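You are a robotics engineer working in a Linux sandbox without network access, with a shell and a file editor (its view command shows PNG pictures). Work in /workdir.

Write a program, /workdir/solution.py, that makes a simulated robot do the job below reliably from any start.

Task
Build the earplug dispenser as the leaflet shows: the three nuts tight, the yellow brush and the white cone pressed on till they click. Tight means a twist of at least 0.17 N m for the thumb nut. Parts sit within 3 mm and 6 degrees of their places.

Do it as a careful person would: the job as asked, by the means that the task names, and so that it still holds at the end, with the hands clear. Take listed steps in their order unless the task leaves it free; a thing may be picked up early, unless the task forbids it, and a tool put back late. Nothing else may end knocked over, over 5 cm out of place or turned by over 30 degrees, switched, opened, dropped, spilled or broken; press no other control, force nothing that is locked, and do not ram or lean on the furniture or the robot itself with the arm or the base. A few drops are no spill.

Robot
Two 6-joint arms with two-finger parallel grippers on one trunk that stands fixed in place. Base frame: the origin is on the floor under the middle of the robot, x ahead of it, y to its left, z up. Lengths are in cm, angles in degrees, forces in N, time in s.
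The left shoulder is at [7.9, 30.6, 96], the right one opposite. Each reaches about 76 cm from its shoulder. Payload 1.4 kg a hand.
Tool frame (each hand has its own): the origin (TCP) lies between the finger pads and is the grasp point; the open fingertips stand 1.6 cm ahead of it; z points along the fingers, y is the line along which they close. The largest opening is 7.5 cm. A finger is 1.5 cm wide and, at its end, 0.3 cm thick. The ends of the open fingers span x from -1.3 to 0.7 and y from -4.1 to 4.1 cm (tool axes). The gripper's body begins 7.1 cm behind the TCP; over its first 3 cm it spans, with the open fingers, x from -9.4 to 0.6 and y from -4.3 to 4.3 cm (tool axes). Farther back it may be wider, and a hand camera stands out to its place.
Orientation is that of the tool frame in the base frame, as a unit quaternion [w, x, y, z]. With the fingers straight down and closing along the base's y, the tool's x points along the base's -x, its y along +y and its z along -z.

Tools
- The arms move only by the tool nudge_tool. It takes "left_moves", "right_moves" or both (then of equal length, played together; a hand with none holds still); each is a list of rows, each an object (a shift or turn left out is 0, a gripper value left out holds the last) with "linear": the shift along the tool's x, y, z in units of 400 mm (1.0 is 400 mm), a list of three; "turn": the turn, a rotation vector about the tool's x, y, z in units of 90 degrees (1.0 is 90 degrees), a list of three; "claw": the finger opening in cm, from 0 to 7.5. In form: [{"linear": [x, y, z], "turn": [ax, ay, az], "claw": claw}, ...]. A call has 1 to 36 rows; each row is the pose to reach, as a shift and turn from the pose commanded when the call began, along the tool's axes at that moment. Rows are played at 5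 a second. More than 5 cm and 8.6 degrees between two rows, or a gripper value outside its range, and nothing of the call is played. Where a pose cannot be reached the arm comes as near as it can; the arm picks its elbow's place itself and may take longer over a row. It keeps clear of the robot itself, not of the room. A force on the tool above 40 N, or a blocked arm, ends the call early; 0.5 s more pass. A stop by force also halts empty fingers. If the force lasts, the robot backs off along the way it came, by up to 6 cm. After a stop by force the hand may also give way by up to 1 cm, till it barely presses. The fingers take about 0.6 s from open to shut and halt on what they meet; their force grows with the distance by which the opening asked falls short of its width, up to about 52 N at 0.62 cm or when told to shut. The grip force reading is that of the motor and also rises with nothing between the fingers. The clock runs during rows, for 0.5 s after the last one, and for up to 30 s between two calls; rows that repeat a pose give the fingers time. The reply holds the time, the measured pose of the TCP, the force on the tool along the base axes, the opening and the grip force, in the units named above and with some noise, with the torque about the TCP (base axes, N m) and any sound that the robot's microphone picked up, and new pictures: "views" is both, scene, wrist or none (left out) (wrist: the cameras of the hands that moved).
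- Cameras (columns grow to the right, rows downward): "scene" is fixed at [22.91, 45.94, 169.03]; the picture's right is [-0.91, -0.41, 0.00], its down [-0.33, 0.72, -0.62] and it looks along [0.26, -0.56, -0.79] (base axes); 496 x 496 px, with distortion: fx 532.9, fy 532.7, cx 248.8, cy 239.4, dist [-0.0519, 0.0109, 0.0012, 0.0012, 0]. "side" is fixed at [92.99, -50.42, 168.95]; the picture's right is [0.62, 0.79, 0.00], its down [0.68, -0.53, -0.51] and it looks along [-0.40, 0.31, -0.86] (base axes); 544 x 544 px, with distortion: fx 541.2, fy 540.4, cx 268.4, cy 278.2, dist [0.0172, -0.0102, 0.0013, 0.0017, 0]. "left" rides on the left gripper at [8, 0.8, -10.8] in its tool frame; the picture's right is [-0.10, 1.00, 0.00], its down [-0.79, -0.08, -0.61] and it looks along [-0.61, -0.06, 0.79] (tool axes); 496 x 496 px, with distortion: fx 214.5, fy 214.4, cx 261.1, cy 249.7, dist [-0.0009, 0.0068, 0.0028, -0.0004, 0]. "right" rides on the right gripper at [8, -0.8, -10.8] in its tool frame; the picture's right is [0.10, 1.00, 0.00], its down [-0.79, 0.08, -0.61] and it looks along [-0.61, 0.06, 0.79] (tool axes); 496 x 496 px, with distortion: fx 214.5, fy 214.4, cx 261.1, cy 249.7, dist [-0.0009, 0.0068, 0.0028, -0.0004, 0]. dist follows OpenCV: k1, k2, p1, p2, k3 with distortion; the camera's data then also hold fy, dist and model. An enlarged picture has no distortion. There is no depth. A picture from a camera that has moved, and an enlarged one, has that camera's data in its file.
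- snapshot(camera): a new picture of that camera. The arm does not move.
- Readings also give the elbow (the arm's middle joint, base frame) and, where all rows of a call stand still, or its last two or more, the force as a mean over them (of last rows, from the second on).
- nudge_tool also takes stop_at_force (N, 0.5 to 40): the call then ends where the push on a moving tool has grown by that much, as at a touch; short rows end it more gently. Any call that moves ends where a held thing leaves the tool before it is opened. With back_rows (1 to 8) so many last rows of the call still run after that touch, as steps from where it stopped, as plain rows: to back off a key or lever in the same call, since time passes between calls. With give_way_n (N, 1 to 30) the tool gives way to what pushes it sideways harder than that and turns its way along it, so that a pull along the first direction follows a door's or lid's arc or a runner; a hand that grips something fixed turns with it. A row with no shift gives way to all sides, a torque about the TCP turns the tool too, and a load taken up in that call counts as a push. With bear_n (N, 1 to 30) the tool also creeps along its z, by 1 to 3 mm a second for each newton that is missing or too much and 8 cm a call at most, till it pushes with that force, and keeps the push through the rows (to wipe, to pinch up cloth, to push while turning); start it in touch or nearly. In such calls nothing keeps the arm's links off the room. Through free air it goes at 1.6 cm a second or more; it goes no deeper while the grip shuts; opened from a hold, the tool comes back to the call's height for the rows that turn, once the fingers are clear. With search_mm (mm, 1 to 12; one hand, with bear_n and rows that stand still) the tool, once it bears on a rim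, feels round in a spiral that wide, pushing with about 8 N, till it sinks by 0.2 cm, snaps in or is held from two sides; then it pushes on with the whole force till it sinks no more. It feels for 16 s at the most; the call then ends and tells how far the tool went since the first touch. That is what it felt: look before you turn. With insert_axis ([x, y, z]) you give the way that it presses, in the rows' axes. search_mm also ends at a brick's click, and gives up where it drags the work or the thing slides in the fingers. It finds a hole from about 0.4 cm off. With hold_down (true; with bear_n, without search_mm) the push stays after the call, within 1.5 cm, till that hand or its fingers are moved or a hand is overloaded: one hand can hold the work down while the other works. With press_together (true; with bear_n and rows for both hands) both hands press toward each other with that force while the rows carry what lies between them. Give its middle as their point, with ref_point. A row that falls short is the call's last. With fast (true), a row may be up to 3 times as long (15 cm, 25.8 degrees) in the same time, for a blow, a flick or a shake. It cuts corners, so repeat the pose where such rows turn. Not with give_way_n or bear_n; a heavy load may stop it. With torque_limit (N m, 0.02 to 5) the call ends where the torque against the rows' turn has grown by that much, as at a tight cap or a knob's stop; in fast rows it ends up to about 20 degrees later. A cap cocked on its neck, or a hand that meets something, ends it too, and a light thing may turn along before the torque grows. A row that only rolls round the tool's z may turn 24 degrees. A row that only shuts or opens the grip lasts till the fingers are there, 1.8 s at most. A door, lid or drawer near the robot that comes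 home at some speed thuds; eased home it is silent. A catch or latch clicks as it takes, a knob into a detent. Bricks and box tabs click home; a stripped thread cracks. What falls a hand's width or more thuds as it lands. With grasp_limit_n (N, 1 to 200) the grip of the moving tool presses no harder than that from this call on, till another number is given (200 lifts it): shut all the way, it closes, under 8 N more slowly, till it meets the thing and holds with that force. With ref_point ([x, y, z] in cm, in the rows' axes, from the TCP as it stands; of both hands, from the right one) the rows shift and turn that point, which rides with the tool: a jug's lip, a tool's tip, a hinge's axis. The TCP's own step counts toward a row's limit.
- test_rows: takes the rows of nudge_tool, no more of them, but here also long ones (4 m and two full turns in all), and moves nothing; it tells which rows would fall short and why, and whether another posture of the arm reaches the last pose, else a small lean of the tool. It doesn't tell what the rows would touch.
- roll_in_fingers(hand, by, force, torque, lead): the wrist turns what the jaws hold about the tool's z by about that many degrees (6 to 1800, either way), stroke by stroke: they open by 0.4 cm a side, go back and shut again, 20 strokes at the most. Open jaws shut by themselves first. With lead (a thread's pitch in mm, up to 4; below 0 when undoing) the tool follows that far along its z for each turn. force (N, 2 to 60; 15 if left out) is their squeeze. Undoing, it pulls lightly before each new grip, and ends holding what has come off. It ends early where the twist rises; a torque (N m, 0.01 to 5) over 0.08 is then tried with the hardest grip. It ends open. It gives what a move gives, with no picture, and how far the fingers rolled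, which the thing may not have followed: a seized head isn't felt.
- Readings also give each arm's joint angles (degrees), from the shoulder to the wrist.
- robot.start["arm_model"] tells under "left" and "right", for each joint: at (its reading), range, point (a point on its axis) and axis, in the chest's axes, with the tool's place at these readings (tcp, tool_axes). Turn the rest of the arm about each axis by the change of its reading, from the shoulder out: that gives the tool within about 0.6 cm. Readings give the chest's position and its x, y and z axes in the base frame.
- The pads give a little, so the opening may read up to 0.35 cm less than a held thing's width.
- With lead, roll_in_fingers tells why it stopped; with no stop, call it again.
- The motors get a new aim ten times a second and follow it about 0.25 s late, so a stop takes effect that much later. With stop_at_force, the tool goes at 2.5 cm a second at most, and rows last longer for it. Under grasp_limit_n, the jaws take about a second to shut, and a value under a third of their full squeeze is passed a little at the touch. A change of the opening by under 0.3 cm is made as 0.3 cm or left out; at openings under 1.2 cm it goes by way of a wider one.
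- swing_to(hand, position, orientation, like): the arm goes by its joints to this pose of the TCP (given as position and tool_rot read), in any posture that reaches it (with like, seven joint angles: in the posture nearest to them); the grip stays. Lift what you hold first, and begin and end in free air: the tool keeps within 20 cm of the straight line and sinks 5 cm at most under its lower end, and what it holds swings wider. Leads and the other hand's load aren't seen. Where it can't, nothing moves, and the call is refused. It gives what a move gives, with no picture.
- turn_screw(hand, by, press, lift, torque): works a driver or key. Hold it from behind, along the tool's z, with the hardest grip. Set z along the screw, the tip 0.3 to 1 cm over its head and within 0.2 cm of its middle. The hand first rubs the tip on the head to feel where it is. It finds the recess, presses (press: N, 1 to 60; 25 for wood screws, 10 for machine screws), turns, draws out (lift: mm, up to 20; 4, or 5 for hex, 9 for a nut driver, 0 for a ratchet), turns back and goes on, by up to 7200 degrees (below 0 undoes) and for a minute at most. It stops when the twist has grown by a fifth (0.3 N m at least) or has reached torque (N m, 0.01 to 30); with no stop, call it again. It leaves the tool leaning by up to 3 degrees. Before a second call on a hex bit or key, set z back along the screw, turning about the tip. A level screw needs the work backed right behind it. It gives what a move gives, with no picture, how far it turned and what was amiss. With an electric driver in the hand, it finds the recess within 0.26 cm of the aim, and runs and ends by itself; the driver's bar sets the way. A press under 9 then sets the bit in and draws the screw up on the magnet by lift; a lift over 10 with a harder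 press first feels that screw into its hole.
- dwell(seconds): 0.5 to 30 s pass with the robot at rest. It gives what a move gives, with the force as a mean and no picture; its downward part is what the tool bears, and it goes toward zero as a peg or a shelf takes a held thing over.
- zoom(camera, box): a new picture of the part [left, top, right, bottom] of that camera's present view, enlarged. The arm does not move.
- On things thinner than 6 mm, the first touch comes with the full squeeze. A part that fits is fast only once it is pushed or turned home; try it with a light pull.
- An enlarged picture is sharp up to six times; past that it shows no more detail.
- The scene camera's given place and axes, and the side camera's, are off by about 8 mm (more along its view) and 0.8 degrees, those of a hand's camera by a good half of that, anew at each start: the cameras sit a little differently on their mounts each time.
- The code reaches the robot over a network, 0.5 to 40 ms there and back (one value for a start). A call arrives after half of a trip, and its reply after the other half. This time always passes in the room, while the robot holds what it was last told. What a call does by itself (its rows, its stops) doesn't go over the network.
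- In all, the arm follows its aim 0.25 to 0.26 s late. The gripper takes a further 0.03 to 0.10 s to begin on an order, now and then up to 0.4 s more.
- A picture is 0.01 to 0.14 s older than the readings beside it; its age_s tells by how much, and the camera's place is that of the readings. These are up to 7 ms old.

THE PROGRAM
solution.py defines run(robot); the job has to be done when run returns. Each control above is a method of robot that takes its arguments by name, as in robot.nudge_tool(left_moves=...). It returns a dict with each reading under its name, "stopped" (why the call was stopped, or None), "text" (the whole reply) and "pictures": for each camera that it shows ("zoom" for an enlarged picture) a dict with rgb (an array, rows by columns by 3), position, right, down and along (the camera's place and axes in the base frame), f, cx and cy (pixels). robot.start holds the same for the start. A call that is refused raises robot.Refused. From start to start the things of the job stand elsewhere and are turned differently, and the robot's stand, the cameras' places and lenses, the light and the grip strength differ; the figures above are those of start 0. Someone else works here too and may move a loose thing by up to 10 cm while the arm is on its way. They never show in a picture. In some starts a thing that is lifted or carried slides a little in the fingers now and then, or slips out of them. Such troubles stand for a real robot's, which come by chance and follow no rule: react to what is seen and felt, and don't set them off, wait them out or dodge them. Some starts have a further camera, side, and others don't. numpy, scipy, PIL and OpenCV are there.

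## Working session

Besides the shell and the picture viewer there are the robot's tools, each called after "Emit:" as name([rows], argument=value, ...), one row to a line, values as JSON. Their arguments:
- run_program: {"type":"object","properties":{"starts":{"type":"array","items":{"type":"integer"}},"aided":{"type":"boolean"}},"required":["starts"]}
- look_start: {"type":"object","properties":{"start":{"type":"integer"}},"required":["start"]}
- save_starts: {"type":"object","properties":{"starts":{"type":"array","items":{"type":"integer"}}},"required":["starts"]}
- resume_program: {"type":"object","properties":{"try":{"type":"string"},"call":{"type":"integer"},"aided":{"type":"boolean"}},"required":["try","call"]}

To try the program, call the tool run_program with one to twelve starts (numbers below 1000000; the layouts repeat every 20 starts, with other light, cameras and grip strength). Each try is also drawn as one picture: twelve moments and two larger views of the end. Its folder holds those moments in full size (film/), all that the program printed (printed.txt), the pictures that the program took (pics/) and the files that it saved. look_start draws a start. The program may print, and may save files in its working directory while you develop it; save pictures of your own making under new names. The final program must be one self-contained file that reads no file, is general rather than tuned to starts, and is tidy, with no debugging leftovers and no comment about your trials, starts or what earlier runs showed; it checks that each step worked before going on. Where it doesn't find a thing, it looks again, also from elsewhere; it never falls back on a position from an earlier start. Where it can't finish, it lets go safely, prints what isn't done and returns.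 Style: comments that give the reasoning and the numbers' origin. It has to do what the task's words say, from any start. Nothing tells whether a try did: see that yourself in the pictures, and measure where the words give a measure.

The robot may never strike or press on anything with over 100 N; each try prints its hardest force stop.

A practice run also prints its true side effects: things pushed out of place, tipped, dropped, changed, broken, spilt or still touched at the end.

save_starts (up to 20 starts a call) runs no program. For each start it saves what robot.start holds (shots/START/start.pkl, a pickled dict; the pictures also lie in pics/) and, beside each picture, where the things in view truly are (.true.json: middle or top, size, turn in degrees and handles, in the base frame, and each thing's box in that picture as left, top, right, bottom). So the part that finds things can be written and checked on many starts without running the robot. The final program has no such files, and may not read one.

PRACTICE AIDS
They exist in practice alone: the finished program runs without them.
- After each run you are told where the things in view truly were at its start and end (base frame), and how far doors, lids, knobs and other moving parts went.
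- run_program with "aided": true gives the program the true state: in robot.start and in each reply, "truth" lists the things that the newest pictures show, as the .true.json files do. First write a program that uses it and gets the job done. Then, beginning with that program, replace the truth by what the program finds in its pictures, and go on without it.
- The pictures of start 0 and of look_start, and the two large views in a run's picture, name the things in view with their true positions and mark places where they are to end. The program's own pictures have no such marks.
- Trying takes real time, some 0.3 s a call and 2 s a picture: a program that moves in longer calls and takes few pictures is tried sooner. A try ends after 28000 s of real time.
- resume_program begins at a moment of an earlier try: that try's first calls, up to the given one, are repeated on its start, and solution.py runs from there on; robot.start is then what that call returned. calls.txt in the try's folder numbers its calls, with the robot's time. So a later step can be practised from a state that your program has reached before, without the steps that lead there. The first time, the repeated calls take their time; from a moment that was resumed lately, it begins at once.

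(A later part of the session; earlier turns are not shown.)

```bash
cd /workdir && wc -l src/*.py dev/*.py
```

```text
   276 src/a_geom.py
   136 src/b_parts.py
   261 src/c_vision.py
   344 src/d_arm.py
   242 src/e_find.py
   107 src/f_room.py
   175 src/g_plan.py
   202 src/h_look.py
   227 src/i_job.py
   247 src/j_build.py
    15 dev/aims.py
    31 dev/appar.py
    24 dev/body1.py
    17 dev/body2.py
     7 dev/build.py
    36 dev/bundle.py
    46 dev/cal1.py
    17 dev/cal2.py
     6 dev/ck.py
    19 dev/close1.py
    37 dev/close2.py
    16 dev/common.py
    20 dev/dim3.py
    55 dev/dims.py
     7 dev/ed.py
    23 dev/eng.py
    74 dev/exp.py
    21 dev/fing1.py
    49 dev/fing2.py
    34 dev/fit1.py
    22 dev/fit2.py
     8 dev/hand1.py
    27 dev/kin0.py
    25 dev/lag1.py
    32 dev/lag2.py
    38 dev/load.py
    17 dev/m_body.py
    20 dev/m_close.py
    23 dev/m_exp2.py
    10 dev/m_hand.py
    25 dev/m_nut1.py
    20 dev/m_nut2.py
    36 dev/m_nut3.py
    22 dev/m_press.py
    24 dev/m_small.py
    10 dev/m_small2.py
    27 dev/m_survey.py
    11 dev/m_try1.py
     7 dev/m_try2.py
     3 dev/main.py
    11 dev/mklay.py
    40 dev/mock.py
     6 dev/note.py
    12 dev/nuts.py
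    24 dev/odd.py
    25 dev/rec.py
    16 dev/s_.py
    24 dev/show.py
    13 dev/small1.py
    16 dev/small2.py
    12 dev/small3.py
    12 dev/small4.py
    12 dev/sv.py
    30 dev/sv2.py
    35 dev/sv3.py
     8 dev/t_board.py
    18 dev/t_h2.py
    28 dev/t_hunt.py
    36 dev/t_loc.py
    28 dev/t_plan.py
    12 dev/tim.py
    25 dev/util.py
    18 dev/wr1.py
  3639 total
```

```bash
cd /workdir && cat src/a_geom.py src/b_parts.py src/d_arm.py
```

```text
from functools import cached_property, lru_cache
from itertools import product

import cv2
import numpy as np
from scipy.ndimage import maximum_filter
from scipy.spatial import ConvexHull
from scipy.spatial.transform import Rotation

cv2.setNumThreads(1)
norm, inv = np.linalg.norm, np.linalg.inv
UP = np.array([0.0, 0.0, 1.0])


# ---------------------------------------------------------------- poses (4 x 4, cm)

def rot(vector):
    """Rotation matrix of a rotation vector in degrees."""
    return cv2.Rodrigues(np.radians(np.asarray(vector, float)))[0]


def rotvec(R):
    """Rotation vector, in degrees, of a rotation matrix."""
    return Rotation.from_matrix(R).as_rotvec(degrees=True)


def pose(p=(0, 0, 0), R=None):
    T = np.eye(4)
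    T[:3, 3] = p
    if R is not None:
        T[:3, :3] = R
    return T


def apply(T, points):
    return np.asarray(points, float) @ T[:3, :3].T + T[:3, 3]


def moved(T, shift=(0, 0, 0), turn=(0, 0, 0)):
    """T shifted, and turned about its own origin, along the outer axes."""
    return pose(T[:3, 3] + shift, rot(turn) @ T[:3, :3])


def difference(A, B):
    """The shift and turn for which moved(B, ...) gives A."""
    return np.r_[A[:3, 3] - B[:3, 3], rotvec(A[:3, :3] @ B[:3, :3].T)]


def unit(v):
    v = np.asarray(v, float)
    return v / np.maximum(norm(v, axis=-1, keepdims=True), 1e-12)


def angle(a, b):
    return np.degrees(np.arccos(np.clip(unit(a) @ unit(b), -1, 1)))


def swing(a, b):
    """The shortest rotation that takes direction a to direction b."""
    axis = np.cross(a, b)
    if norm(axis) < 1e-9:
        axis = np.cross(a, (0.6, 0.8, 0.0))
    return rot(unit(axis) * angle(a, b))


def heading(degrees):
    return np.array([np.cos(np.radians(degrees)), np.sin(np.radians(degrees)), 0.0])


def poses(places, rotations):
    """Many poses at once."""
    T = np.zeros(np.broadcast_shapes(np.shape(places)[:-1], np.shape(rotations)[:-2]) + (4, 4))
    T[..., :3, :3], T[..., :3, 3], T[..., 3, 3] = rotations, places, 1
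    return T


def spaced(points, count):
    """So many of the points, as far apart as they come."""
    chosen, gap = [0], np.inf
    while len(chosen) < count:
        gap = np.minimum(gap, norm(points - points[chosen[-1]], axis=1))
        chosen.append(gap.argmax())
    return points[chosen]


# ---------------------------------------------------------------- solids
# A solid lists points along its edges: place, tangent and the outward normals of the two
# faces that meet there. Seen from an eye, an edge shows where exactly one of its faces is
# turned to the eye (an outline), or both are and they meet sharply (a crease).

CREASE_COS = np.cos(np.radians(38))


def showing_edges(table, eye):
    points, first, second = table[:, 0], table[:, 2], table[:, 3]
    sight = eye - points
    a, b = (sight * first).sum(1) > 0, (sight * second).sum(1) > 0
    return table[(a != b) | (a & b & ((first * second).sum(1) < CREASE_COS))]


class Lathe:
    """A turned solid about an upright axis. Its profile of (radius, height) runs up the outside."""

    def __init__(self, profile, at=(0, 0), step=0.15):
        self.a = np.array(profile, float)
        self.b = np.roll(self.a, -1, 0)
        self.at, self.step = np.array([at[0], at[1], 0.0]), step
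        run = unit(self.b - self.a)
        self.normals = np.c_[run[:, 1], -run[:, 0]]
        rings = []
        for (r, z), after, before in zip(self.a, self.normals, np.roll(self.normals, 1, 0)):
            if r > 0:
                t = np.linspace(0, 2 * np.pi, max(16, int(2 * np.pi * r / step)), endpoint=False)
                out = np.c_[np.cos(t), np.sin(t), 0 * t]
                rings.append(np.stack([self.at + out * r + UP * z, np.cross(UP, out),
                                       out * before[0] + UP * before[1], out * after[0] + UP * after[1]], 1))
        self.table = np.concatenate(rings)
        faces = (self.a[:, 0] > 0) | (self.b[:, 0] > 0)
        self.a, self.b, self.normals = self.a[faces], self.b[faces], self.normals[faces]

    def edges(self, eye):
        found = [showing_edges(self.table, eye)]
        x, y, height = eye - self.at
        for a, b, (nr, nz) in zip(self.a, self.b, self.normals):
            if abs(nr) < 0.05 or norm(b - a) < self.step:
                continue
            # The flank's outline lies where its normal stands square to the line of sight.
            c = (nr * a[0] - nz * (height - a[1])) / (nr * max(np.hypot(x, y), 1e-6))
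            if abs(c) < 1:
                count = int(norm(b - a) / self.step)
                rz = a + (b - a) * ((np.arange(count) + 0.5) / count)[:, None]
                for side in (-1, 1):
                    out = heading(np.degrees(np.arctan2(y, x) + side * np.arccos(c)))
                    rows = np.empty((count, 4, 3))
                    rows[:, 0] = self.at + rz[:, :1] * out + rz[:, 1:] * UP
                    rows[:, 1] = UP * nr - out * nz
                    rows[:, 2:] = out * nr + UP * nz
                    found.append(rows)
        return np.concatenate(found)

    def hides(self, points, eye):
        p, d = points - self.at, eye - points
        pp, pd, dd = [(u[:, :2] * v[:, :2]).sum(1)[:, None] for u, v in ((p, p), (p, d), (d, d))]
        z, dz = p[:, 2:], d[:, 2:] + 1e-12
        flat = np.abs(self.normals[:, 0]) < 1e-6
        a, b = self.a[flat], self.b[flat]
        t = (a[:, 1] - z) / dz
        rr = pp + 2 * t * pd + t * t * dd
        hit = ((t > 0) & (t < 1) & ((rr - a[:, 0] ** 2) * (rr - b[:, 0] ** 2) < 0)).any(1)
        a, b = self.a[~flat], self.b[~flat]
        slope = (b[:, 0] - a[:, 0]) / (b[:, 1] - a[:, 1])
        r, dr = a[:, 0] + slope * (z - a[:, 1]), slope * dz
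        qa, qb, qc = dd - dr * dr + 1e-12, pd - r * dr, pp - r * r
        square = qb * qb - qa * qc
        for side in (-1, 1):
            t = (side * np.sqrt(np.abs(square)) - qb) / qa
            level = z + t * dz
            hit |= ((square > 0) & (t > 0) & (t < 1) & ((level - a[:, 1]) * (level - b[:, 1]) < 0)).any(1)
        return hit

    def distance(self, points):
        """Distance from the surface, below zero inside."""
        p = points - self.at
        rz = np.c_[np.hypot(p[:, 0], p[:, 1]), p[:, 2]][:, None]
        run = self.b - self.a
        t = np.clip(((rz - self.a) * run).sum(2) / (run * run).sum(1), 0, 1)
        gap = norm(rz - self.a - t[..., None] * run, axis=2).min(1)
        s = (rz[..., 1] - self.a[:, 1]) / (run[:, 1] + 1e-12)
        crossings = ((s >= 0) & (s < 1) & (self.a[:, 0] + s * run[:, 0] > rz[..., 0])).sum(1)
        return np.where(crossings % 2, -gap, gap)


class Hull:
    """The convex hull of some corners, with upright through holes (x, y, radius)."""

    def __init__(self, corners, holes=(), step=0.3):
        corners = np.asarray(corners, float)
        hull = ConvexHull(corners)
        self.planes = np.unique(hull.equations.round(6), axis=0)
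        self.holes = holes
        rows = []
        for i, (face, neighbours) in enumerate(zip(hull.simplices, hull.neighbors)):
            for k, j in enumerate(neighbours):
                first, second = hull.equations[i, :3], hull.equations[j, :3]
                if j > i and first @ second < 0.9999:
                    a, b = corners[np.sort(np.delete(face, k))]
                    count = int(norm(b - a) / step) + 1
                    rows += [(a + (b - a) * (n + 0.5) / count, unit(b - a), first, second) for n in range(count)]
        for x, y, r in holes:
            for out in map(heading, np.arange(0, 360, 15 if r < 0.6 else 10)):
                for z, face in ((corners[:, 2].min(), -UP), (corners[:, 2].max(), UP)):
                    rows.append(((x, y, z) + out * r, (-out[1], out[0], 0), -out, face))
        self.table = np.array(rows)

    def edges(self, eye):
        return showing_edges(self.table, eye)

    def hides(self, points, eye):
        d = eye - points
        rate = d @ self.planes[:, :3].T + 1e-12
        t = -(points @ self.planes[:, :3].T + self.planes[:, 3]) / rate
        enter = np.where(rate < 0, t, 0).max(1).clip(0, None)
        leave = np.where(rate > 0, t, 1).min(1).clip(None, 1)
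        hit = enter < leave
        for x, y, r in self.holes:
            ends = [norm(points[:, :2] + s[:, None] * d[:, :2] - (x, y), axis=1) for s in (enter, leave)]
            hit &= np.maximum(*ends) > r
        return hit

    def distance(self, points):
        """A lower bound of the distance from the surface, below zero inside."""
        gap = (points @ self.planes[:, :3].T + self.planes[:, 3]).max(1)
        for x, y, r in self.holes:
            gap = np.maximum(gap, r - norm(points[:, :2] - (x, y), axis=1))
        return gap


def box(x, y, z, step=0.3):
    return Hull([(a, b, c) for a in x for b in y for c in z], step=step)


def slab(discs, z, holes=(), facets=16):
    """A plate whose outline is stretched round some discs (x, y, radius)."""
    outline = [(x, y, 0) + r * heading(a) for x, y, r in discs for a in np.arange(facets) * 360 / facets]
    return Hull([p + UP * level for p in outline for level in z], holes)


def pipe(inner, outer, z, at=(0, 0), step=0.15):
    return Lathe([(inner, z[0]), (outer, z[0]), (outer, z[1]), (inner, z[1])], at, step)


class Shape:
    """Some solids in one frame."""

    def __init__(self, *solids, clear=False):
        self.solids, self.clear = solids, clear
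        self.points = np.concatenate([s.table[:, 0] for s in solids])
        self.balls = []
        for s in solids:
            middle = (s.table[:, 0].min(0) + s.table[:, 0].max(0)) / 2
            self.balls.append((middle, norm(s.table[:, 0] - middle, axis=1).max() + 0.3))

    def edges(self, eye):
        return np.concatenate([s.edges(eye) for s in self.solids])

    def hides(self, points, eye):
        hidden = np.zeros(len(points), bool)
        sight = unit(points - eye)
        for solid, (middle, radius) in zip(self.solids, self.balls):
            to = middle - eye
            near = ~hidden & (to @ to - (sight @ to) ** 2 < radius ** 2)
            if near.any():
                hidden[near] = solid.hides(points[near], eye)
        return hidden

    def distance(self, points, cap=3.0):
        gap = np.full(len(points), cap)
        for solid, (middle, radius) in zip(self.solids, self.balls):
            near = norm(points - middle, axis=1) < radius + cap
            if near.any():
                gap[near] = np.minimum(gap[near], solid.distance(points[near]))
        return gap


class Body:
    """A shape at a pose."""

    def __init__(self, name, shape, T):
        self.name, self.shape, self.T = name, shape, T

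    def hides(self, points, eye):
        back = inv(self.T)
        return self.shape.hides(apply(back, points), apply(back, eye))

    def distance(self, points):
        return self.shape.distance(apply(inv(self.T), points))


# ---------------------------------------------------------------- the kit
# Sizes (cm) were fitted to enlarged pictures. The world frame has its origin on the board's
# top, under the axle of the finished dispenser; x points to the leaflet and z up. A part's own
# frame has its origin under its axis, and stands as the part does in the dispenser.

TABLE, BOARD_HEIGHT = -1.1, 75.1  # the table under the board's top, and that over the floor
BOARD_X, BOARD_Y = (-19.48, 10.42), (-37.95, 37.95)
BASE_X, BASE_Y = (-9.9, 8.5), (-8.97, 8.97)
RODS = [(6.6, 0.0), (-2.2, 6.2), (-2.2, -6.2)]
BASE_TOP, ROD_TOP = 0.8, 11.08
NUT_SEAT, THREAD, PITCH = 9.3, 0.62, 0.1  # a nut slides freely till it is that high above its seat
OUTLET, SLOT, BRUSH_HOLE = (-2.7, 0.0), (-8.3, 5.5), (1.29, -2.37)
PLATE = [(x, y, 1.3) for x, y in RODS] + [(-2.6, 0, 2.16)]
ROD_HOLES = [(x, y, 0.355) for x, y in RODS]

BOARD = Shape(box(BOARD_X, BOARD_Y, (-0.82, 0), 0.8))
BASE = Shape(slab([(x, y, 1.57) for x in (-8.33, 6.93) for y in (-7.4, 7.4)], (0, BASE_TOP)),
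             *[Lathe([(0, BASE_TOP), (0.28, BASE_TOP), (0.28, ROD_TOP - 0.1), (0.18, ROD_TOP), (0, ROD_TOP)], at)
               for at in RODS],
             pipe(2.15, 2.45, (BASE_TOP, 1.1), OUTLET, 0.3),
             box((-9.0, -7.6), (2.2, 8.8), (BASE_TOP, 1.8)))
HOLDERS = Shape(box((-16.7, -15.3), (2.2, 8.8), (0, 0.9)))
PEDESTALS = [(-7, 32.5, 0.8), (-16, -5, 0.2)]  # where the ring and the brush stand on theirs
PEGS = Shape(pipe(0, 1.0, (0, 0.8), (-7, 32.5)), pipe(0, 0.52, (0.8, 1.25), (-7, 32.5)), pipe(0.5, 1.09, (0, 0.8), (-16, -5)),
             *[pipe(0, 0.26, (0, 1.0), at) for y in (0, 1, 2) for at in ((-10.5, -13.5 - 5 * y), (-15.5, 23 + 5.5 * y))])


def bush(bore, outer, height):
    """A sleeve with a chamfer at both ends of its bore."""
    return Shape(Lathe([(bore, 0.1), (bore + 0.1, 0), (outer, 0), (outer, height), (bore + 0.1, height), (bore, height - 0.1)],
                       step=0.1))


class Kind:
    """A sort of part.

    colour: bounds on brightness, redness and yellowness (see tints).
    rests: the tilts at which it can lie on level ground.
    grip: the width between the jaws, how far their middle is from the axis, and the heights to take it at.
    places: where it belongs in the dispenser.
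    entry: how high above that place it meets what guides it.
    guide: the sort of part that guides it, if not the base.
    fall: how far it may be left to slide down that guide.
    spins: after how many degrees about its axis it looks the same (0: it is round).
    keyed: whether that turn matters in the dispenser.
    flips: whether it is the same upside down.
    weight, squeeze: in N."""

    def __init__(self, name, shape, colour, rests, grip, places, entry, guide=None, fall=0.0,
                 spins=0, keyed=False, flips=False, weight=0.1, squeeze=200):
        self.name, self.shape, self.colour, self.rests = name, shape, np.float32(colour), rests
        self.width, self.offset, self.heights = grip
        self.places, self.entry, self.guide, self.fall = places, entry, guide, fall
        self.spins, self.keyed, self.flips, self.weight, self.squeeze = spins, keyed, flips, weight, squeeze
        self.height = shape.points[:, 2].max()
        self.middle = UP * self.height / 2
        self.radius = norm(shape.points[:, :2], axis=1).max()
        self.size = norm(shape.points - self.middle, axis=1).max()
        self.corners = spaced(shape.points[ConvexHull(shape.points).vertices], 32)


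def on_rods(height):
    return [(x, y, height) for x, y in RODS]


ANY, DARK, PALE = [(-9, 9)] * 3, [(-9, -0.7), (-0.35, 0.1), (-0.6, -0.1)], [(-0.7, 0.9), (-0.3, 0), (-0.55, -0.15)]
YELLOW, ORANGE = [(-1.6, 0.9), (-0.25, 0.25), (0.2, 9)], [(-1.6, 0.3), (0.3, 9), (0.1, 9)]
TEAL = [(-1.3, 0.3), (-9, -0.6), (-0.7, 0)]

CUP = Kind("cup", Shape(Lathe([(0, 0), (2.01, 0), (2.4, 2.58), (2.25, 2.58), (1.89, 0.23), (0, 0.23)], step=0.2)),
           ORANGE, (0, 82, 180), (4.8, 0, [2.2]), [(*OUTLET, BASE_TOP)], 0.3, squeeze=15)
LONG = Kind("long sleeve", bush(0.355, 0.8, 4.5), ANY, (0, 90), (1.6, 0, [3.6, 2.9, 2.25, 4.2]),
            on_rods(BASE_TOP), ROD_TOP - BASE_TOP, fall=2.5, flips=True, weight=0.2)
< truncated lines 352-473 >
...es by which each joint trails its aim as it slides. Measured; it grows with the load."""
    return (0.6, 0.65, 1.1, 1.0, 1.08, 0.84) + np.abs(weight_torques(q)) * (0, 0.125, 0, 0.3, 0.4, 0)


def droop(q):
    """Degrees by which each joint hangs under its aim besides."""
    return weight_torques(q) * (0, 0.028, 0.035, 0.2, 0.5, 0)


def attitude(azimuth, tilt, roll=0.0):
    """The tool's axes with the fingers tilted from straight down toward an azimuth."""
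    return rot(UP * azimuth) @ rot((0, 180 - tilt, 0)) @ rot(UP * roll)


def camera_seat(side):
    """A hand camera's nominal pose in the tool frame."""
    y = 0.8 if side == "left" else -0.8
    along = unit((-0.6093, -0.075 * y, 0.7907))
    right = unit(np.cross(along, UP))
    return pose((8, y, -10.8), np.c_[right, np.cross(along, right), along])


# One finger, as fitted to the hand cameras' pictures: its cross-sections from the tip to the root.
FINGER = [[(0.5, 0, 1.6), (-0.61, 0, 1.6), (0.44, 0.305, 1.6), (0.487, 0, 0.175), (-1.92, 0, 0.175)],
          [(0.477, 0.068, -0.865), (-2.875, 0.068, -0.865), (0.436, 0.687, -0.865)],
          [(0.436, 0.347, -5.29), (-6.935, 0.347, -5.29), (0.436, 2.5, -5.29)]]
PALM = Shape(box((-9.4, 0.8), (-7, 7), (-10, -5.3), 5), box((-9, 0), (-4.5, 4.5), (-24, -10), 5))
PAD = np.array([-0.1, 0, 0.9])  # the middle of the pads' flat ends


def fingers(opening):
    return Shape(*[Hull((np.array(a + b) + (0, opening / 2, 0)) * (1, side, 1), step=0.15)
                   for side in (-1, 1) for a, b in zip(FINGER, FINGER[1:])])


# What the readings don't tell about an arm, learnt from its camera by a Kalman filter: the
# shoulder's pose, each joint's zero, the camera's seat, each joint's sag for a N m, half its
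# play, and a remainder that only holds near the present posture.
STAND, ZERO, SEAT, SAG, PLAY, LOCAL = [slice(k, k + 6) for k in range(0, 36, 6)]
LOCAL_SPREAD = np.array([0.08, 0.06, 0.08, 0.12, 0.12, 0.12])
FIRST_GUESS = np.r_[np.zeros(18), 0, 0.07, 0.07, 0, 0, 0, 0.25, 0, 0, 0, 0.1, 0.1, np.zeros(6)]
FIRST_SPREAD = np.r_[2.5, 2.5, 1, 0.5, 0.5, 2, 1, 1, 1, 2.5, 2.5, 2.5, [0.4] * 3, [0.3] * 3,
                     0, 0.05, 0.05, 0.3, 0.3, 0, 0.12, 0, 0, 0.05, 0.1, 0.1, LOCAL_SPREAD]


class Trouble(Exception):
    """A step did not go as it should."""


class Gone(Trouble):
    """A part is not where it was thought to be."""


class Arm:
    """One arm. Its motors are at q, by the readings; its links are at self.angles."""

    def __init__(self, robot, side, floor):
        self.robot, self.side = robot, side
        self.guess = floor @ pose(SHOULDERS[side])
        self.state, self.spread = FIRST_GUESS.copy(), np.diag(FIRST_SPREAD ** 2)
        self.q = self.aim = self.motor_angles(robot.start)
        self.flank = np.zeros(6)  # -1 to 1: on which side of its play each joint lies
        self.drag, self.bias = np.zeros((2, 6))  # what the last landings add to friction and droop
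        self.camera_seat = camera_seat(side)
        self.lens = robot.start["pictures"][side]
        self.held = None  # the part in the fingers
        self.clicked = False  # whether a clip was heard to go home
        self.grip = self.taken = None  # its pose in the tool frame: now, and when it was taken
        self.read(robot.start)
        self.synchronise()

    def motor_angles(self, reply):
        """The joint readings are rounded to 0.1 degree; the tool's and the elbow's places refine them."""
        q = (np.delete(reply[self.side + "_joint angles"], 2) - MIDDLES) * SENSES[self.side]
        T, points, axes = chain(q)
        rows, misses = [np.eye(6) / 0.035], [np.zeros(6)]
        for name, point, joints, noise in (("_position", T[:3, 3], 6, 0.012), ("_elbow", points[2], 2, 0.02)):
            rows.append(np.radians(np.cross(axes, point - points)).T * (np.arange(6) < joints) / noise)
            misses.append((reply[self.side + name] - SHOULDERS[self.side] - point) / noise)
        return q + np.linalg.lstsq(np.vstack(rows), np.concatenate(misses), rcond=None)[0]

    def read(self, reply, way=()):
        q = self.motor_angles(reply)
        for step in np.diff([self.q, *way, q], axis=0):
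            self.flank = np.clip(self.flank + step / np.maximum(self.state[PLAY], 0.08), -1, 1)
        self.bias = self.bias * np.exp(-norm(q - self.q) / 60)
        keep = np.ones(36)
        keep[LOCAL] = np.exp(-norm(q - self.q) / 40 - 0.15 * np.minimum(np.abs(q - self.q), 1))
        self.state, self.spread = self.state * keep, self.spread * np.outer(keep, keep)
        self.spread[LOCAL, LOCAL] += np.diag(LOCAL_SPREAD ** 2 * (1 - keep[LOCAL] ** 2))
        self.q, self.reply, self.opening = q, reply, reply[self.side + "_gripper_width"]
        if self.held:
            self.held.T = self.hand @ self.grip

    def synchronise(self):
        """Make the commanded pose a known one again, with the elbow bent the usual way: swing_to sets both."""
        for _ in range(6):
            self.aim = inverse(forward(self.q))[0]
            T, like = forward(self.aim), np.insert(self.aim * SENSES[self.side] + MIDDLES, 2, 0)
            x, y, z, w = Rotation.from_matrix(T[:3, :3]).as_quat()
            try:
                return self.read(self.robot.swing_to(hand=self.side, position=(T[:3, 3] + SHOULDERS[self.side]).tolist(),
                                                     orientation=[w, x, y, z], like=like.tolist()))
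            except self.robot.Refused:  # too near the trunk or too far out: 2.5 cm toward the middle of its reach
                step = 2.5 / 40 * unit(apply(inv(T), (38, 0, 10)))
                self.read(self.robot.nudge_tool(**{self.side + "_moves": [{"linear": step.tolist()}]}))
        raise Trouble(f"the {self.side} arm is stuck")

    def error(self, q):
        """Link angles less motor angles, in the middle of the play."""
        return self.state[ZERO] + self.state[LOCAL] + self.state[SAG] * weight_torques(q)

    @property
    def shoulder(self):
        return moved(self.guess, *self.state[STAND].reshape(2, 3))

    @property
    def seat(self):
        return moved(self.camera_seat, *self.state[SEAT].reshape(2, 3))

    @property
    def angles(self):
        return self.q + self.error(self.q) - self.state[PLAY] * self.flank

    @property
    def hand(self):
        return self.shoulder @ forward(self.angles)

    def solve(self, hand):
        return inverse(inv(self.shoulder) @ hand)

    def rates(self, angles, point=None):
        """The hand's shift (at a point; the TCP if none) and turn for a degree of each joint."""
        T, points, axes = chain(angles)
        shoulder = self.shoulder
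        point = apply(shoulder, T[:3, 3]) if point is None else point
        axes = axes @ shoulder[:3, :3].T
        return np.r_[np.radians(np.cross(axes, point - apply(shoulder, points))).T, axes.T]

    def camera_rates(self):
        """How the camera's pose depends on the filter's state."""
        hand = self.hand
        eye = apply(hand, self.seat[:3, 3])
        joints, stand = self.rates(self.angles, eye), np.eye(6)
        stand[:3, 3:] = np.radians(np.cross(np.eye(3), eye - self.shoulder[:3, 3])).T
        return np.hstack([stand, joints, np.kron(np.eye(2), hand[:3, :3]), joints * weight_torques(self.q),
                          -joints * self.flank, joints])

    def learn(self, rates, free):
        """Take over what a fit found about a pose whose prior came from this filter."""
        gain = self.spread @ rates.T @ free.stiffness
        self.state = self.state + gain @ difference(free.T, free.start)
        self.spread = self.spread - gain @ (inv(free.stiffness) - free.spread) @ gain.T

    def camera(self):
        hand = self.hand
        return Camera(hand @ self.seat, [Body("fingers", fingers(self.opening), hand), Body("palm", PALM, hand)])

    def picture(self, camera, left, top, size):
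        box = [float(left), float(top), float(left + size), float(top + size)]
        return View(self.robot.zoom(camera=self.side, box=box)["pictures"]["zoom"], camera)

    def close_up(self, camera, points):
        """The most enlarged picture that shows all these points."""
        local, full = apply(inv(camera.T), points), len(self.lens["rgb"])
        pixels = (self.lens["cx"], self.lens["cy"]) + self.lens["f"] * local[:, :2] / local[:, 2:].clip(1)
        low, high = pixels.min(0).clip(0, full), pixels.max(0).clip(0, full)
        size = np.clip((high - low).max() + 24, full / 6, full)
        return self.picture(camera, *((low + high - size) / 2).clip(0, full - size), size)

    def send(self, aims, claws=None, way=(), **options):
        """Play joint aims as rows, one each, with more between them where a row would be too long."""
        rows, last = [], self.aim
        for aim, claw in zip(aims, np.broadcast_to(claws, len(aims))):
            step = difference(forward(aim), forward(last))
            count = int(max(norm(step[:3]) / 4.8, norm(step[3:]) / 8.3)) + 1
            rows += [(last + (aim - last) * (k + 1) / count, claw) for k in range(count)]
            last = aim
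        while rows:
            back, moves, turn = inv(forward(self.aim)), [], 0
            while rows and len(moves) < 36 and norm(turn) < 160:
                self.aim, claw = rows.pop(0)
                T = back @ forward(self.aim)
                turn = rotvec(T[:3, :3])
                moves.append({"linear": (T[:3, 3] / 40).tolist(), "turn": (turn / 90).tolist()})
                if claw is not None:
                    moves[-1]["claw"] = float(min(claw, 7.5))
            try:
                reply = self.robot.nudge_tool(**{self.side + "_moves": moves}, **options)
            except self.robot.Refused as refusal:
                self.synchronise()
                raise Trouble(f"a move was refused: {refusal}") from refusal
            self.clicked |= "snap" in reply["text"] or "click" in reply["text"]
            if reply["stopped"] or "out of reach" in reply["text"] or self.motor_angles(reply)[2] < STRAIGHT + 5:
                note("STOP", extra(reply))
                self.read(reply)
                self.synchronise()
                break
        else:
            self.read(reply, way)
        if self.held and not self.clasps(self.held.kind):
            raise Gone(f"the {self.held.name} slipped out of the fingers")
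        return reply

    def clasps(self, kind):
        """Whether the opening suits a part of this kind; the pads give by up to 0.35 cm."""
        return max(kind.width - 0.7, kind.width / 3) < self.opening < kind.width + 0.4

    def effort(self, angles, force, torque=(0, 0, 0)):
        """By how many degrees the aims must lead for the pads to exert this force (N) and torque (N m)."""
        rates = self.rates(angles, apply(self.shoulder @ forward(angles), PAD))
        return (np.degrees(force @ rates[:3]) / 100 + torque @ rates[3:]) / STIFFNESS

    def rest(self, q):
        """The aim at which motors at q bear just the weight of the arm and of what it holds."""
        return q - droop(q) - self.bias + self.effort(q, UP * (self.held.kind.weight if self.held else 0))

    def lead(self, path):
        """For links that are to pass these angles: the motors' angles, and aims that lead them by their friction."""
        way, aims, last, flank, motor, idle = [], [], self.angles, self.flank, self.q, np.inf
        for angles in path:
            sense = np.sign(angles - last) * (np.abs(angles - last) > 0.01)
            flank, idle = np.where(sense, sense, flank), np.where(sense, 0, idle + 1)
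            motor = np.where(sense, angles - self.error(angles - self.state[ZERO]) + self.state[PLAY] * flank, motor)
            way.append(motor)
            aims.append(self.rest(motor) + (friction(motor) + self.drag) * flank * (idle < 3))  # it is two rows late
            last = np.where(sense, angles, last)
        return way, aims

    def follow(self, path, claw=None, clear=False):
        """Take the links through these angles, one set a row, and leave the motors at rest.

        If the hand is known to end in clear air, what the joints miss their goals by is learnt from."""
        way, aims = self.lead(path)
        rest = self.rest(way[-1])
        reply = self.send(aims + [aims[-1]] * 2 + [rest], claw, way[:-4])
        if reply["stopped"] or np.abs(self.q - way[-1]).max() > 12:
            raise Trouble(reply["stopped"] or f"the {self.side} arm fell short")
        if clear:
            miss, sense = (self.q - way[-1]).clip(-1, 1), np.sign((aims[-1] - rest).round(1))
            self.drag = (self.drag - 0.15 * sense * miss).clip(-0.4, 0.6)
            self.bias = self.bias + np.where(sense, 0.2, 0.4 * (np.abs(miss) > 0.15)) * miss
        return reply

    def line(self, hand, speed=1.5, claw=None):
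        """Move the hand straight to this pose."""
        step = difference(hand, self.hand)
        shares = np.linspace(0, 1, int(norm(step[:3])) + 2)
        path = self.solve(np.array([moved(self.hand, s * step[:3], s * step[3:]) for s in shares]))[0]
        return self.follow(paced(path.clip(LOW, HIGH), speed), claw)

    def settle(self, goal, point, weights, tries=10):
        """Trim the hand toward a goal till the weighted miss, at a point of the tool frame, is under 1.

        A joint that is left alone stays put, so each trim moves only those that help more than they scatter."""
        for left in range(tries, -1, -1):
            at = apply(self.hand, point)
            miss = weights @ np.r_[apply(goal, point) - at, difference(goal, self.hand)[3:]]
            if norm(miss) < 1 + 0.08 * (tries - left) or not left:
                note("settle", tries - left, norm(miss))
                return norm(miss)
            rates, trims = weights @ self.rates(self.angles, at), []
            for joints in list(product((0, 1), repeat=6))[1:]:
                J = rates * joints
                step = np.linalg.solve(J.T @ J + 0.02 * np.eye(6), J.T @ miss)
                trims.append((norm(miss - J @ step) ** 2 + 0.4 * norm(J * LANDING) ** 2, step))
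            self.follow([self.angles + min(trims, key=lambda trim: trim[0])[1]], clear=True)

    def claw(self, opening, rows=3, **options):
        return self.send([self.aim] * rows, opening, **options)


def paced(path, speed=3.5, gentle=0.3):
    """Sets of joint angles along a path, a row apart: up to speed cm a row, gently at both ends."""
    path = np.array(path)
    steps = [difference(forward(b), forward(a)) for a, b in zip(path, path[1:])]
    marks = np.cumsum([0] + [max(norm(s[:3]), norm(s[3:]) / 2, 1e-6) for s in steps])
    half, step = [0.0], gentle
    while half[-1] < marks[-1] / 2:
        half.append(half[-1] + step)
        step = min(step * 1.8, speed)
    half = np.array(half) * marks[-1] / 2 / half[-1]
    stops = np.r_[half[1:], marks[-1] - half[-2::-1]]
    return np.stack([np.interp(stops, marks, column) for column in path.T], 1)
```

```bash
cd /workdir && sed -n 72,136p src/b_parts.py; sed -n 1,64p src/d_arm.py
```

```text
CUP = Kind("cup", Shape(Lathe([(0, 0), (2.01, 0), (2.4, 2.58), (2.25, 2.58), (1.89, 0.23), (0, 0.23)], step=0.2)),
           ORANGE, (0, 82, 180), (4.8, 0, [2.2]), [(*OUTLET, BASE_TOP)], 0.3, squeeze=15)
LONG = Kind("long sleeve", bush(0.355, 0.8, 4.5), ANY, (0, 90), (1.6, 0, [3.6, 2.9, 2.25, 4.2]),
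            on_rods(BASE_TOP), ROD_TOP - BASE_TOP, fall=2.5, flips=True, weight=0.2)
AXLE = Kind("axle plate", Shape(slab(PLATE, (0, 0.5), ROD_HOLES + [(*OUTLET, 1.0)], 24),
                                Lathe([(0, 0.5), (0.59, 0.5), (0.59, 3.77), (0.46, 3.9), (0, 3.9)])),
            PALE, (0,), (1.2, 0, [2.9]), [(0, 0, 5.3)], ROD_TOP - 5.3, fall=0.5, spins=360, keyed=True, weight=0.7)
SHORT = Kind("short sleeve", bush(0.355, 0.797, 3.0), DARK, (0, 90), (1.6, 0, [2.2, 1.5, 2.75]),
             on_rods(5.8), ROD_TOP - 5.8, fall=1.5, flips=True)
RING = Kind("glide ring", bush(0.66, 1.3, 0.6), DARK, (0,), (2.6, 0, [0.45, 0.7]), [(0, 0, 5.8)], 3.4, AXLE,
            fall=1.5, flips=True)
WHEEL = Kind("wheel", Shape(slab([(0, 0, 5.15)], (0, 2.2), [(*2.7 * heading(a)[:2], 0.84) for a in (0, 90, 180, 270)], 40),
                            Lathe([(0, 2.2), (1.088, 2.2), (1.088, 4.66), (0.95, 4.8), (0, 4.8)])),
             ORANGE, (0,), (2.2, 0, [3.8]), [(0, 0, 6.4)], 2.8, AXLE, fall=0.5, spins=90, keyed=True, weight=1.0)
COLLAR = Kind("collar plate",
              Shape(slab(PLATE, (0, 0.5), ROD_HOLES + [(0, 0, 1.21), (1.29, 2.37, 0.84), (*BRUSH_HOLE, 0.45)], 24),
                    Lathe([(4.08, 0.5), (4.37, 0.5), (4.37, 1.7), (4.2, 1.7), (4.08, 1.58)], step=0.3)),
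              TEAL, (0,), (0.42, 4.18, [1.6, 1.25]), [(0, 0, 8.8)], 2.3, fall=0.5, spins=360, keyed=True, weight=0.7)
NUT = Kind("thumb nut", Shape(Lathe([(0.325, 0.08), (0.41, 0), (0.754, 0), (0.754, 0.56), (1.217, 0.56), (1.217, 1.59),
                                      (0.325, 1.59)], step=0.1)),
           YELLOW, (0, 50, 90, 180), (2.4, 0, [1.3, 1.15, 1.6]), on_rods(NUT_SEAT + THREAD), ROD_TOP - NUT_SEAT - THREAD,
           weight=0.3)
RIBS = [r * heading(a + d) + UP * z for a in range(0, 360, 60) for d in (-6.3, 6.3)
        for r, z in ((1.5, 0.98), (1.59, 1.8), (0.45, 3.38))]
CONE = Kind("cone", Shape(Lathe([(0, 1.0), (1.12, 1.0), (1.12, 0.1), (1.22, 0), (1.515, 0), (1.515, 0.98), (1.15, 1.8), (0, 1.8)],
                                step=0.1), Hull(RIBS, step=0.15)),
            PALE, (0, 90, 122), (3.1, 0, [1.1, 0.8, 1.7]), [(0, 0, 10.2)], 1.0, WHEEL, spins=60)
BRUSH = Kind("brush", Shape(Lathe([(0, 0), (0.31, 0), (0.39, 0.08), (0.39, 0.6), (0.65, 0.6), (0.65, 2.33), (0.58, 2.4), (0, 2.4)],
                                  step=0.1)),
             YELLOW, (0, 90, 180), (1.3, 0, [1.8, 1.4, 2.2]), [(*BRUSH_HOLE, 8.7)], 0.6, COLLAR)
CARD = Kind("card", Shape(box((-0.15, 0.15), (-2.8, 2.8), (0, 4.2), 0.15)), ANY, (0, 90), (0.3, 0, [3.3]),
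            [(*SLOT, BASE_TOP)], 1.0, fall=0.3, spins=180, keyed=True)
TUBE = Kind("tube", Shape(pipe(3.73, 4.0, (0, 8), step=0.25), clear=True), ANY, (0, 90), (0.5, 3.75, [7.4, 7.7]),
            [(0, 0, 9.3)], 1.2, COLLAR, flips=True, weight=0.6)
LID = Kind("lid", Shape(Lathe([(0, 0), (3.48, 0), (3.65, 0.8), (4.2, 0.8), (4.2, 1.13), (4, 1.25), (1.1, 1.41), (1.1, 2.83),
                               (0.94, 3), (0, 3)], step=0.2)),
           TEAL, (0, 150), (2.2, 0, [2.5, 2.2]), [(0, 0, 16.5)], 0.8, TUBE, weight=0.4)
KINDS = [CUP, LONG, AXLE, SHORT, RING, WHEEL, COLLAR, NUT, BRUSH, CONE, CARD, TUBE, LID]

# The big parts have their own places on the board. They help to tell the board from afar.
LAID = {AXLE: (0, 19, 0), COLLAR: (0, -18.5, 0), WHEEL: (4, 32, 0), CUP: (-14.5, 15, 0), CARD: (-16, 5.5, 0),
        RING: PEDESTALS[0]}
DECKS = {AXLE: 5.0, WHEEL: 7.8, COLLAR: 8.5}  # how high over the base a part lies that has fallen on one of these
COLOURS = {"board": (215, 165, 100), "base": (95, 85, 85), "axle plate": (250, 235, 215), "wheel": (215, 100, 25),
           "collar plate": (35, 130, 120), "cup": (200, 100, 35)}


class Part(Body):
    def __init__(self, kind, T):
        super().__init__(kind.name, kind.shape, T)
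        self.kind = kind

    @property
    def middle(self):
        return apply(self.T, self.kind.middle)


def within(points, xs, ys, margin=0.0):
    x, y = points[..., 0], points[..., 1]
    return (x > xs[0] - margin) & (x < xs[1] + margin) & (y > ys[0] - margin) & (y < ys[1] + margin)


def ground(points):
    """The height of the table, the board or the base under these points."""
    return np.where(within(points, BASE_X, BASE_Y), BASE_TOP, np.where(within(points, BOARD_X, BOARD_Y), 0, TABLE))


# ---------------------------------------------------------------- the arms
# Lengths are those of robot.start["arm_model"]. Poses are reckoned from the shoulder: the
# first joint's axis at the height of the second.

SHOULDERS = {"left": np.array([6.0, 30.0, 96.0]), "right": np.array([6.0, -30.0, 96.0])}
# Of the seven joint readings the third stays 0. The others count from these middles, in these senses.
MIDDLES, SENSES = (0, 0, 90, 0, 90, 0), {"left": (-1, 1, 1, 1, 1, -1), "right": (1, 1, 1, 1, -1, 1)}
LINKS = [((0, 0, 0), 2), ((2, 0, 0), 1), ((0, 0, 26.4), 1), ((24.5, 0, 6), 1), ((7.4, 0, 0), 2), ((0, 0, 0), 0)]
FLANGE = pose((16.63, 0, -4.4), [[0, 0, 1], [0, 1, 0], [-1, 0, 0]])
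UPPER_ARM, FOREARM = 26.4, np.hypot(24.5, 6)
STRAIGHT = np.degrees(np.arctan2(6, 24.5)) - 90  # the third joint's angle with the elbow straight
STRETCH = 51.3  # shoulder to wrist with the elbow still bent by 13 degrees
LOW, HIGH = np.array([-140, -80, -70, -84, -85, -115]), np.array([140, 110, 80, 84, 85, 115])
STIFFNESS = np.radians([80, 80, 80, 10, 10, 10])  # N m for each degree that a joint trails its aim
LANDING = np.array([0.1, 0.25, 0.45, 0.3, 0.13, 0.12])  # degrees by which a joint that moves misses its goal


def chain(q):
    """The tool's pose, and a point on each joint's axis and that axis."""
    T, points, axes = np.eye(4), [], []
    for (offset, axis), a in zip(LINKS, q):
        T = T @ pose(offset, rot(np.eye(3)[axis] * a))
        points.append(T[:3, 3])
        axes.append(T[:3, axis])
    return T @ FLANGE, np.array(points), np.array(axes)


def forward(q):
    return chain(q)[0]


def inverse(T):
    """Joint angles for one tool pose or many, and by how many cm each lies out of reach."""
    R = T[..., :3, :3]
    x, y, z = np.moveaxis(T[..., :3, 3] - 16.63 * R[..., 2] - 4.4 * R[..., 0], -1, 0)
    q1 = np.arctan2(y, x)
    c, s = np.cos(q1)[..., None], np.sin(q1)[..., None]
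    ahead, across = c * R[..., 0, :] + s * R[..., 1, :], c * R[..., 1, :] - s * R[..., 0, :]
    pitch = np.arctan2(-R[..., 2, 2], ahead[..., 2])
    q5, q6 = np.arcsin(across[..., 2].clip(-1, 1)), np.arctan2(across[..., 0], across[..., 1])
    u, v = np.hypot(x, y) - 2 - 7.4 * np.cos(pitch), z + 7.4 * np.sin(pitch)
    span = np.hypot(u, v).clip(5, STRETCH)
    upper = np.arctan2(v, u) + np.arccos((UPPER_ARM ** 2 + span ** 2 - FOREARM ** 2) / (2 * UPPER_ARM * span))
    fore = np.arctan2(v, u) - np.arccos((FOREARM ** 2 + span ** 2 - UPPER_ARM ** 2) / (2 * FOREARM * span))
    q2 = np.pi / 2 - upper
    q3 = np.arctan2(6, 24.5) - fore - q2
    return np.degrees(np.stack([q1, q2, q3, pitch - q2 - q3, q5, q6], -1)), np.hypot(u, v) - STRETCH


def weight_torques(q):
    """N m at each joint from the arm's own weight, with rough masses (kg) for its links."""
    _, p, axes = chain(q)
    masses = [(1, 1.5, (p[1] + p[2]) / 2), (2, 1.0, (p[2] + p[3]) / 2), (3, 0.85, p[4]), (5, 0.7, p[4] + 8 * axes[5])]
    return sum((np.arange(6) <= link) * (np.cross(at - p, -0.0981 * mass * UP) * axes).sum(1)
               for link, mass, at in masses)


def friction(q):
    """Degrees by which each joint trails its aim as it slides. Measured; it grows with the load."""
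    return (0.6, 0.65, 1.1, 1.0, 1.08, 0.84) + np.abs(weight_torques(q)) * (0, 0.125, 0, 0.3, 0.4, 0)
```

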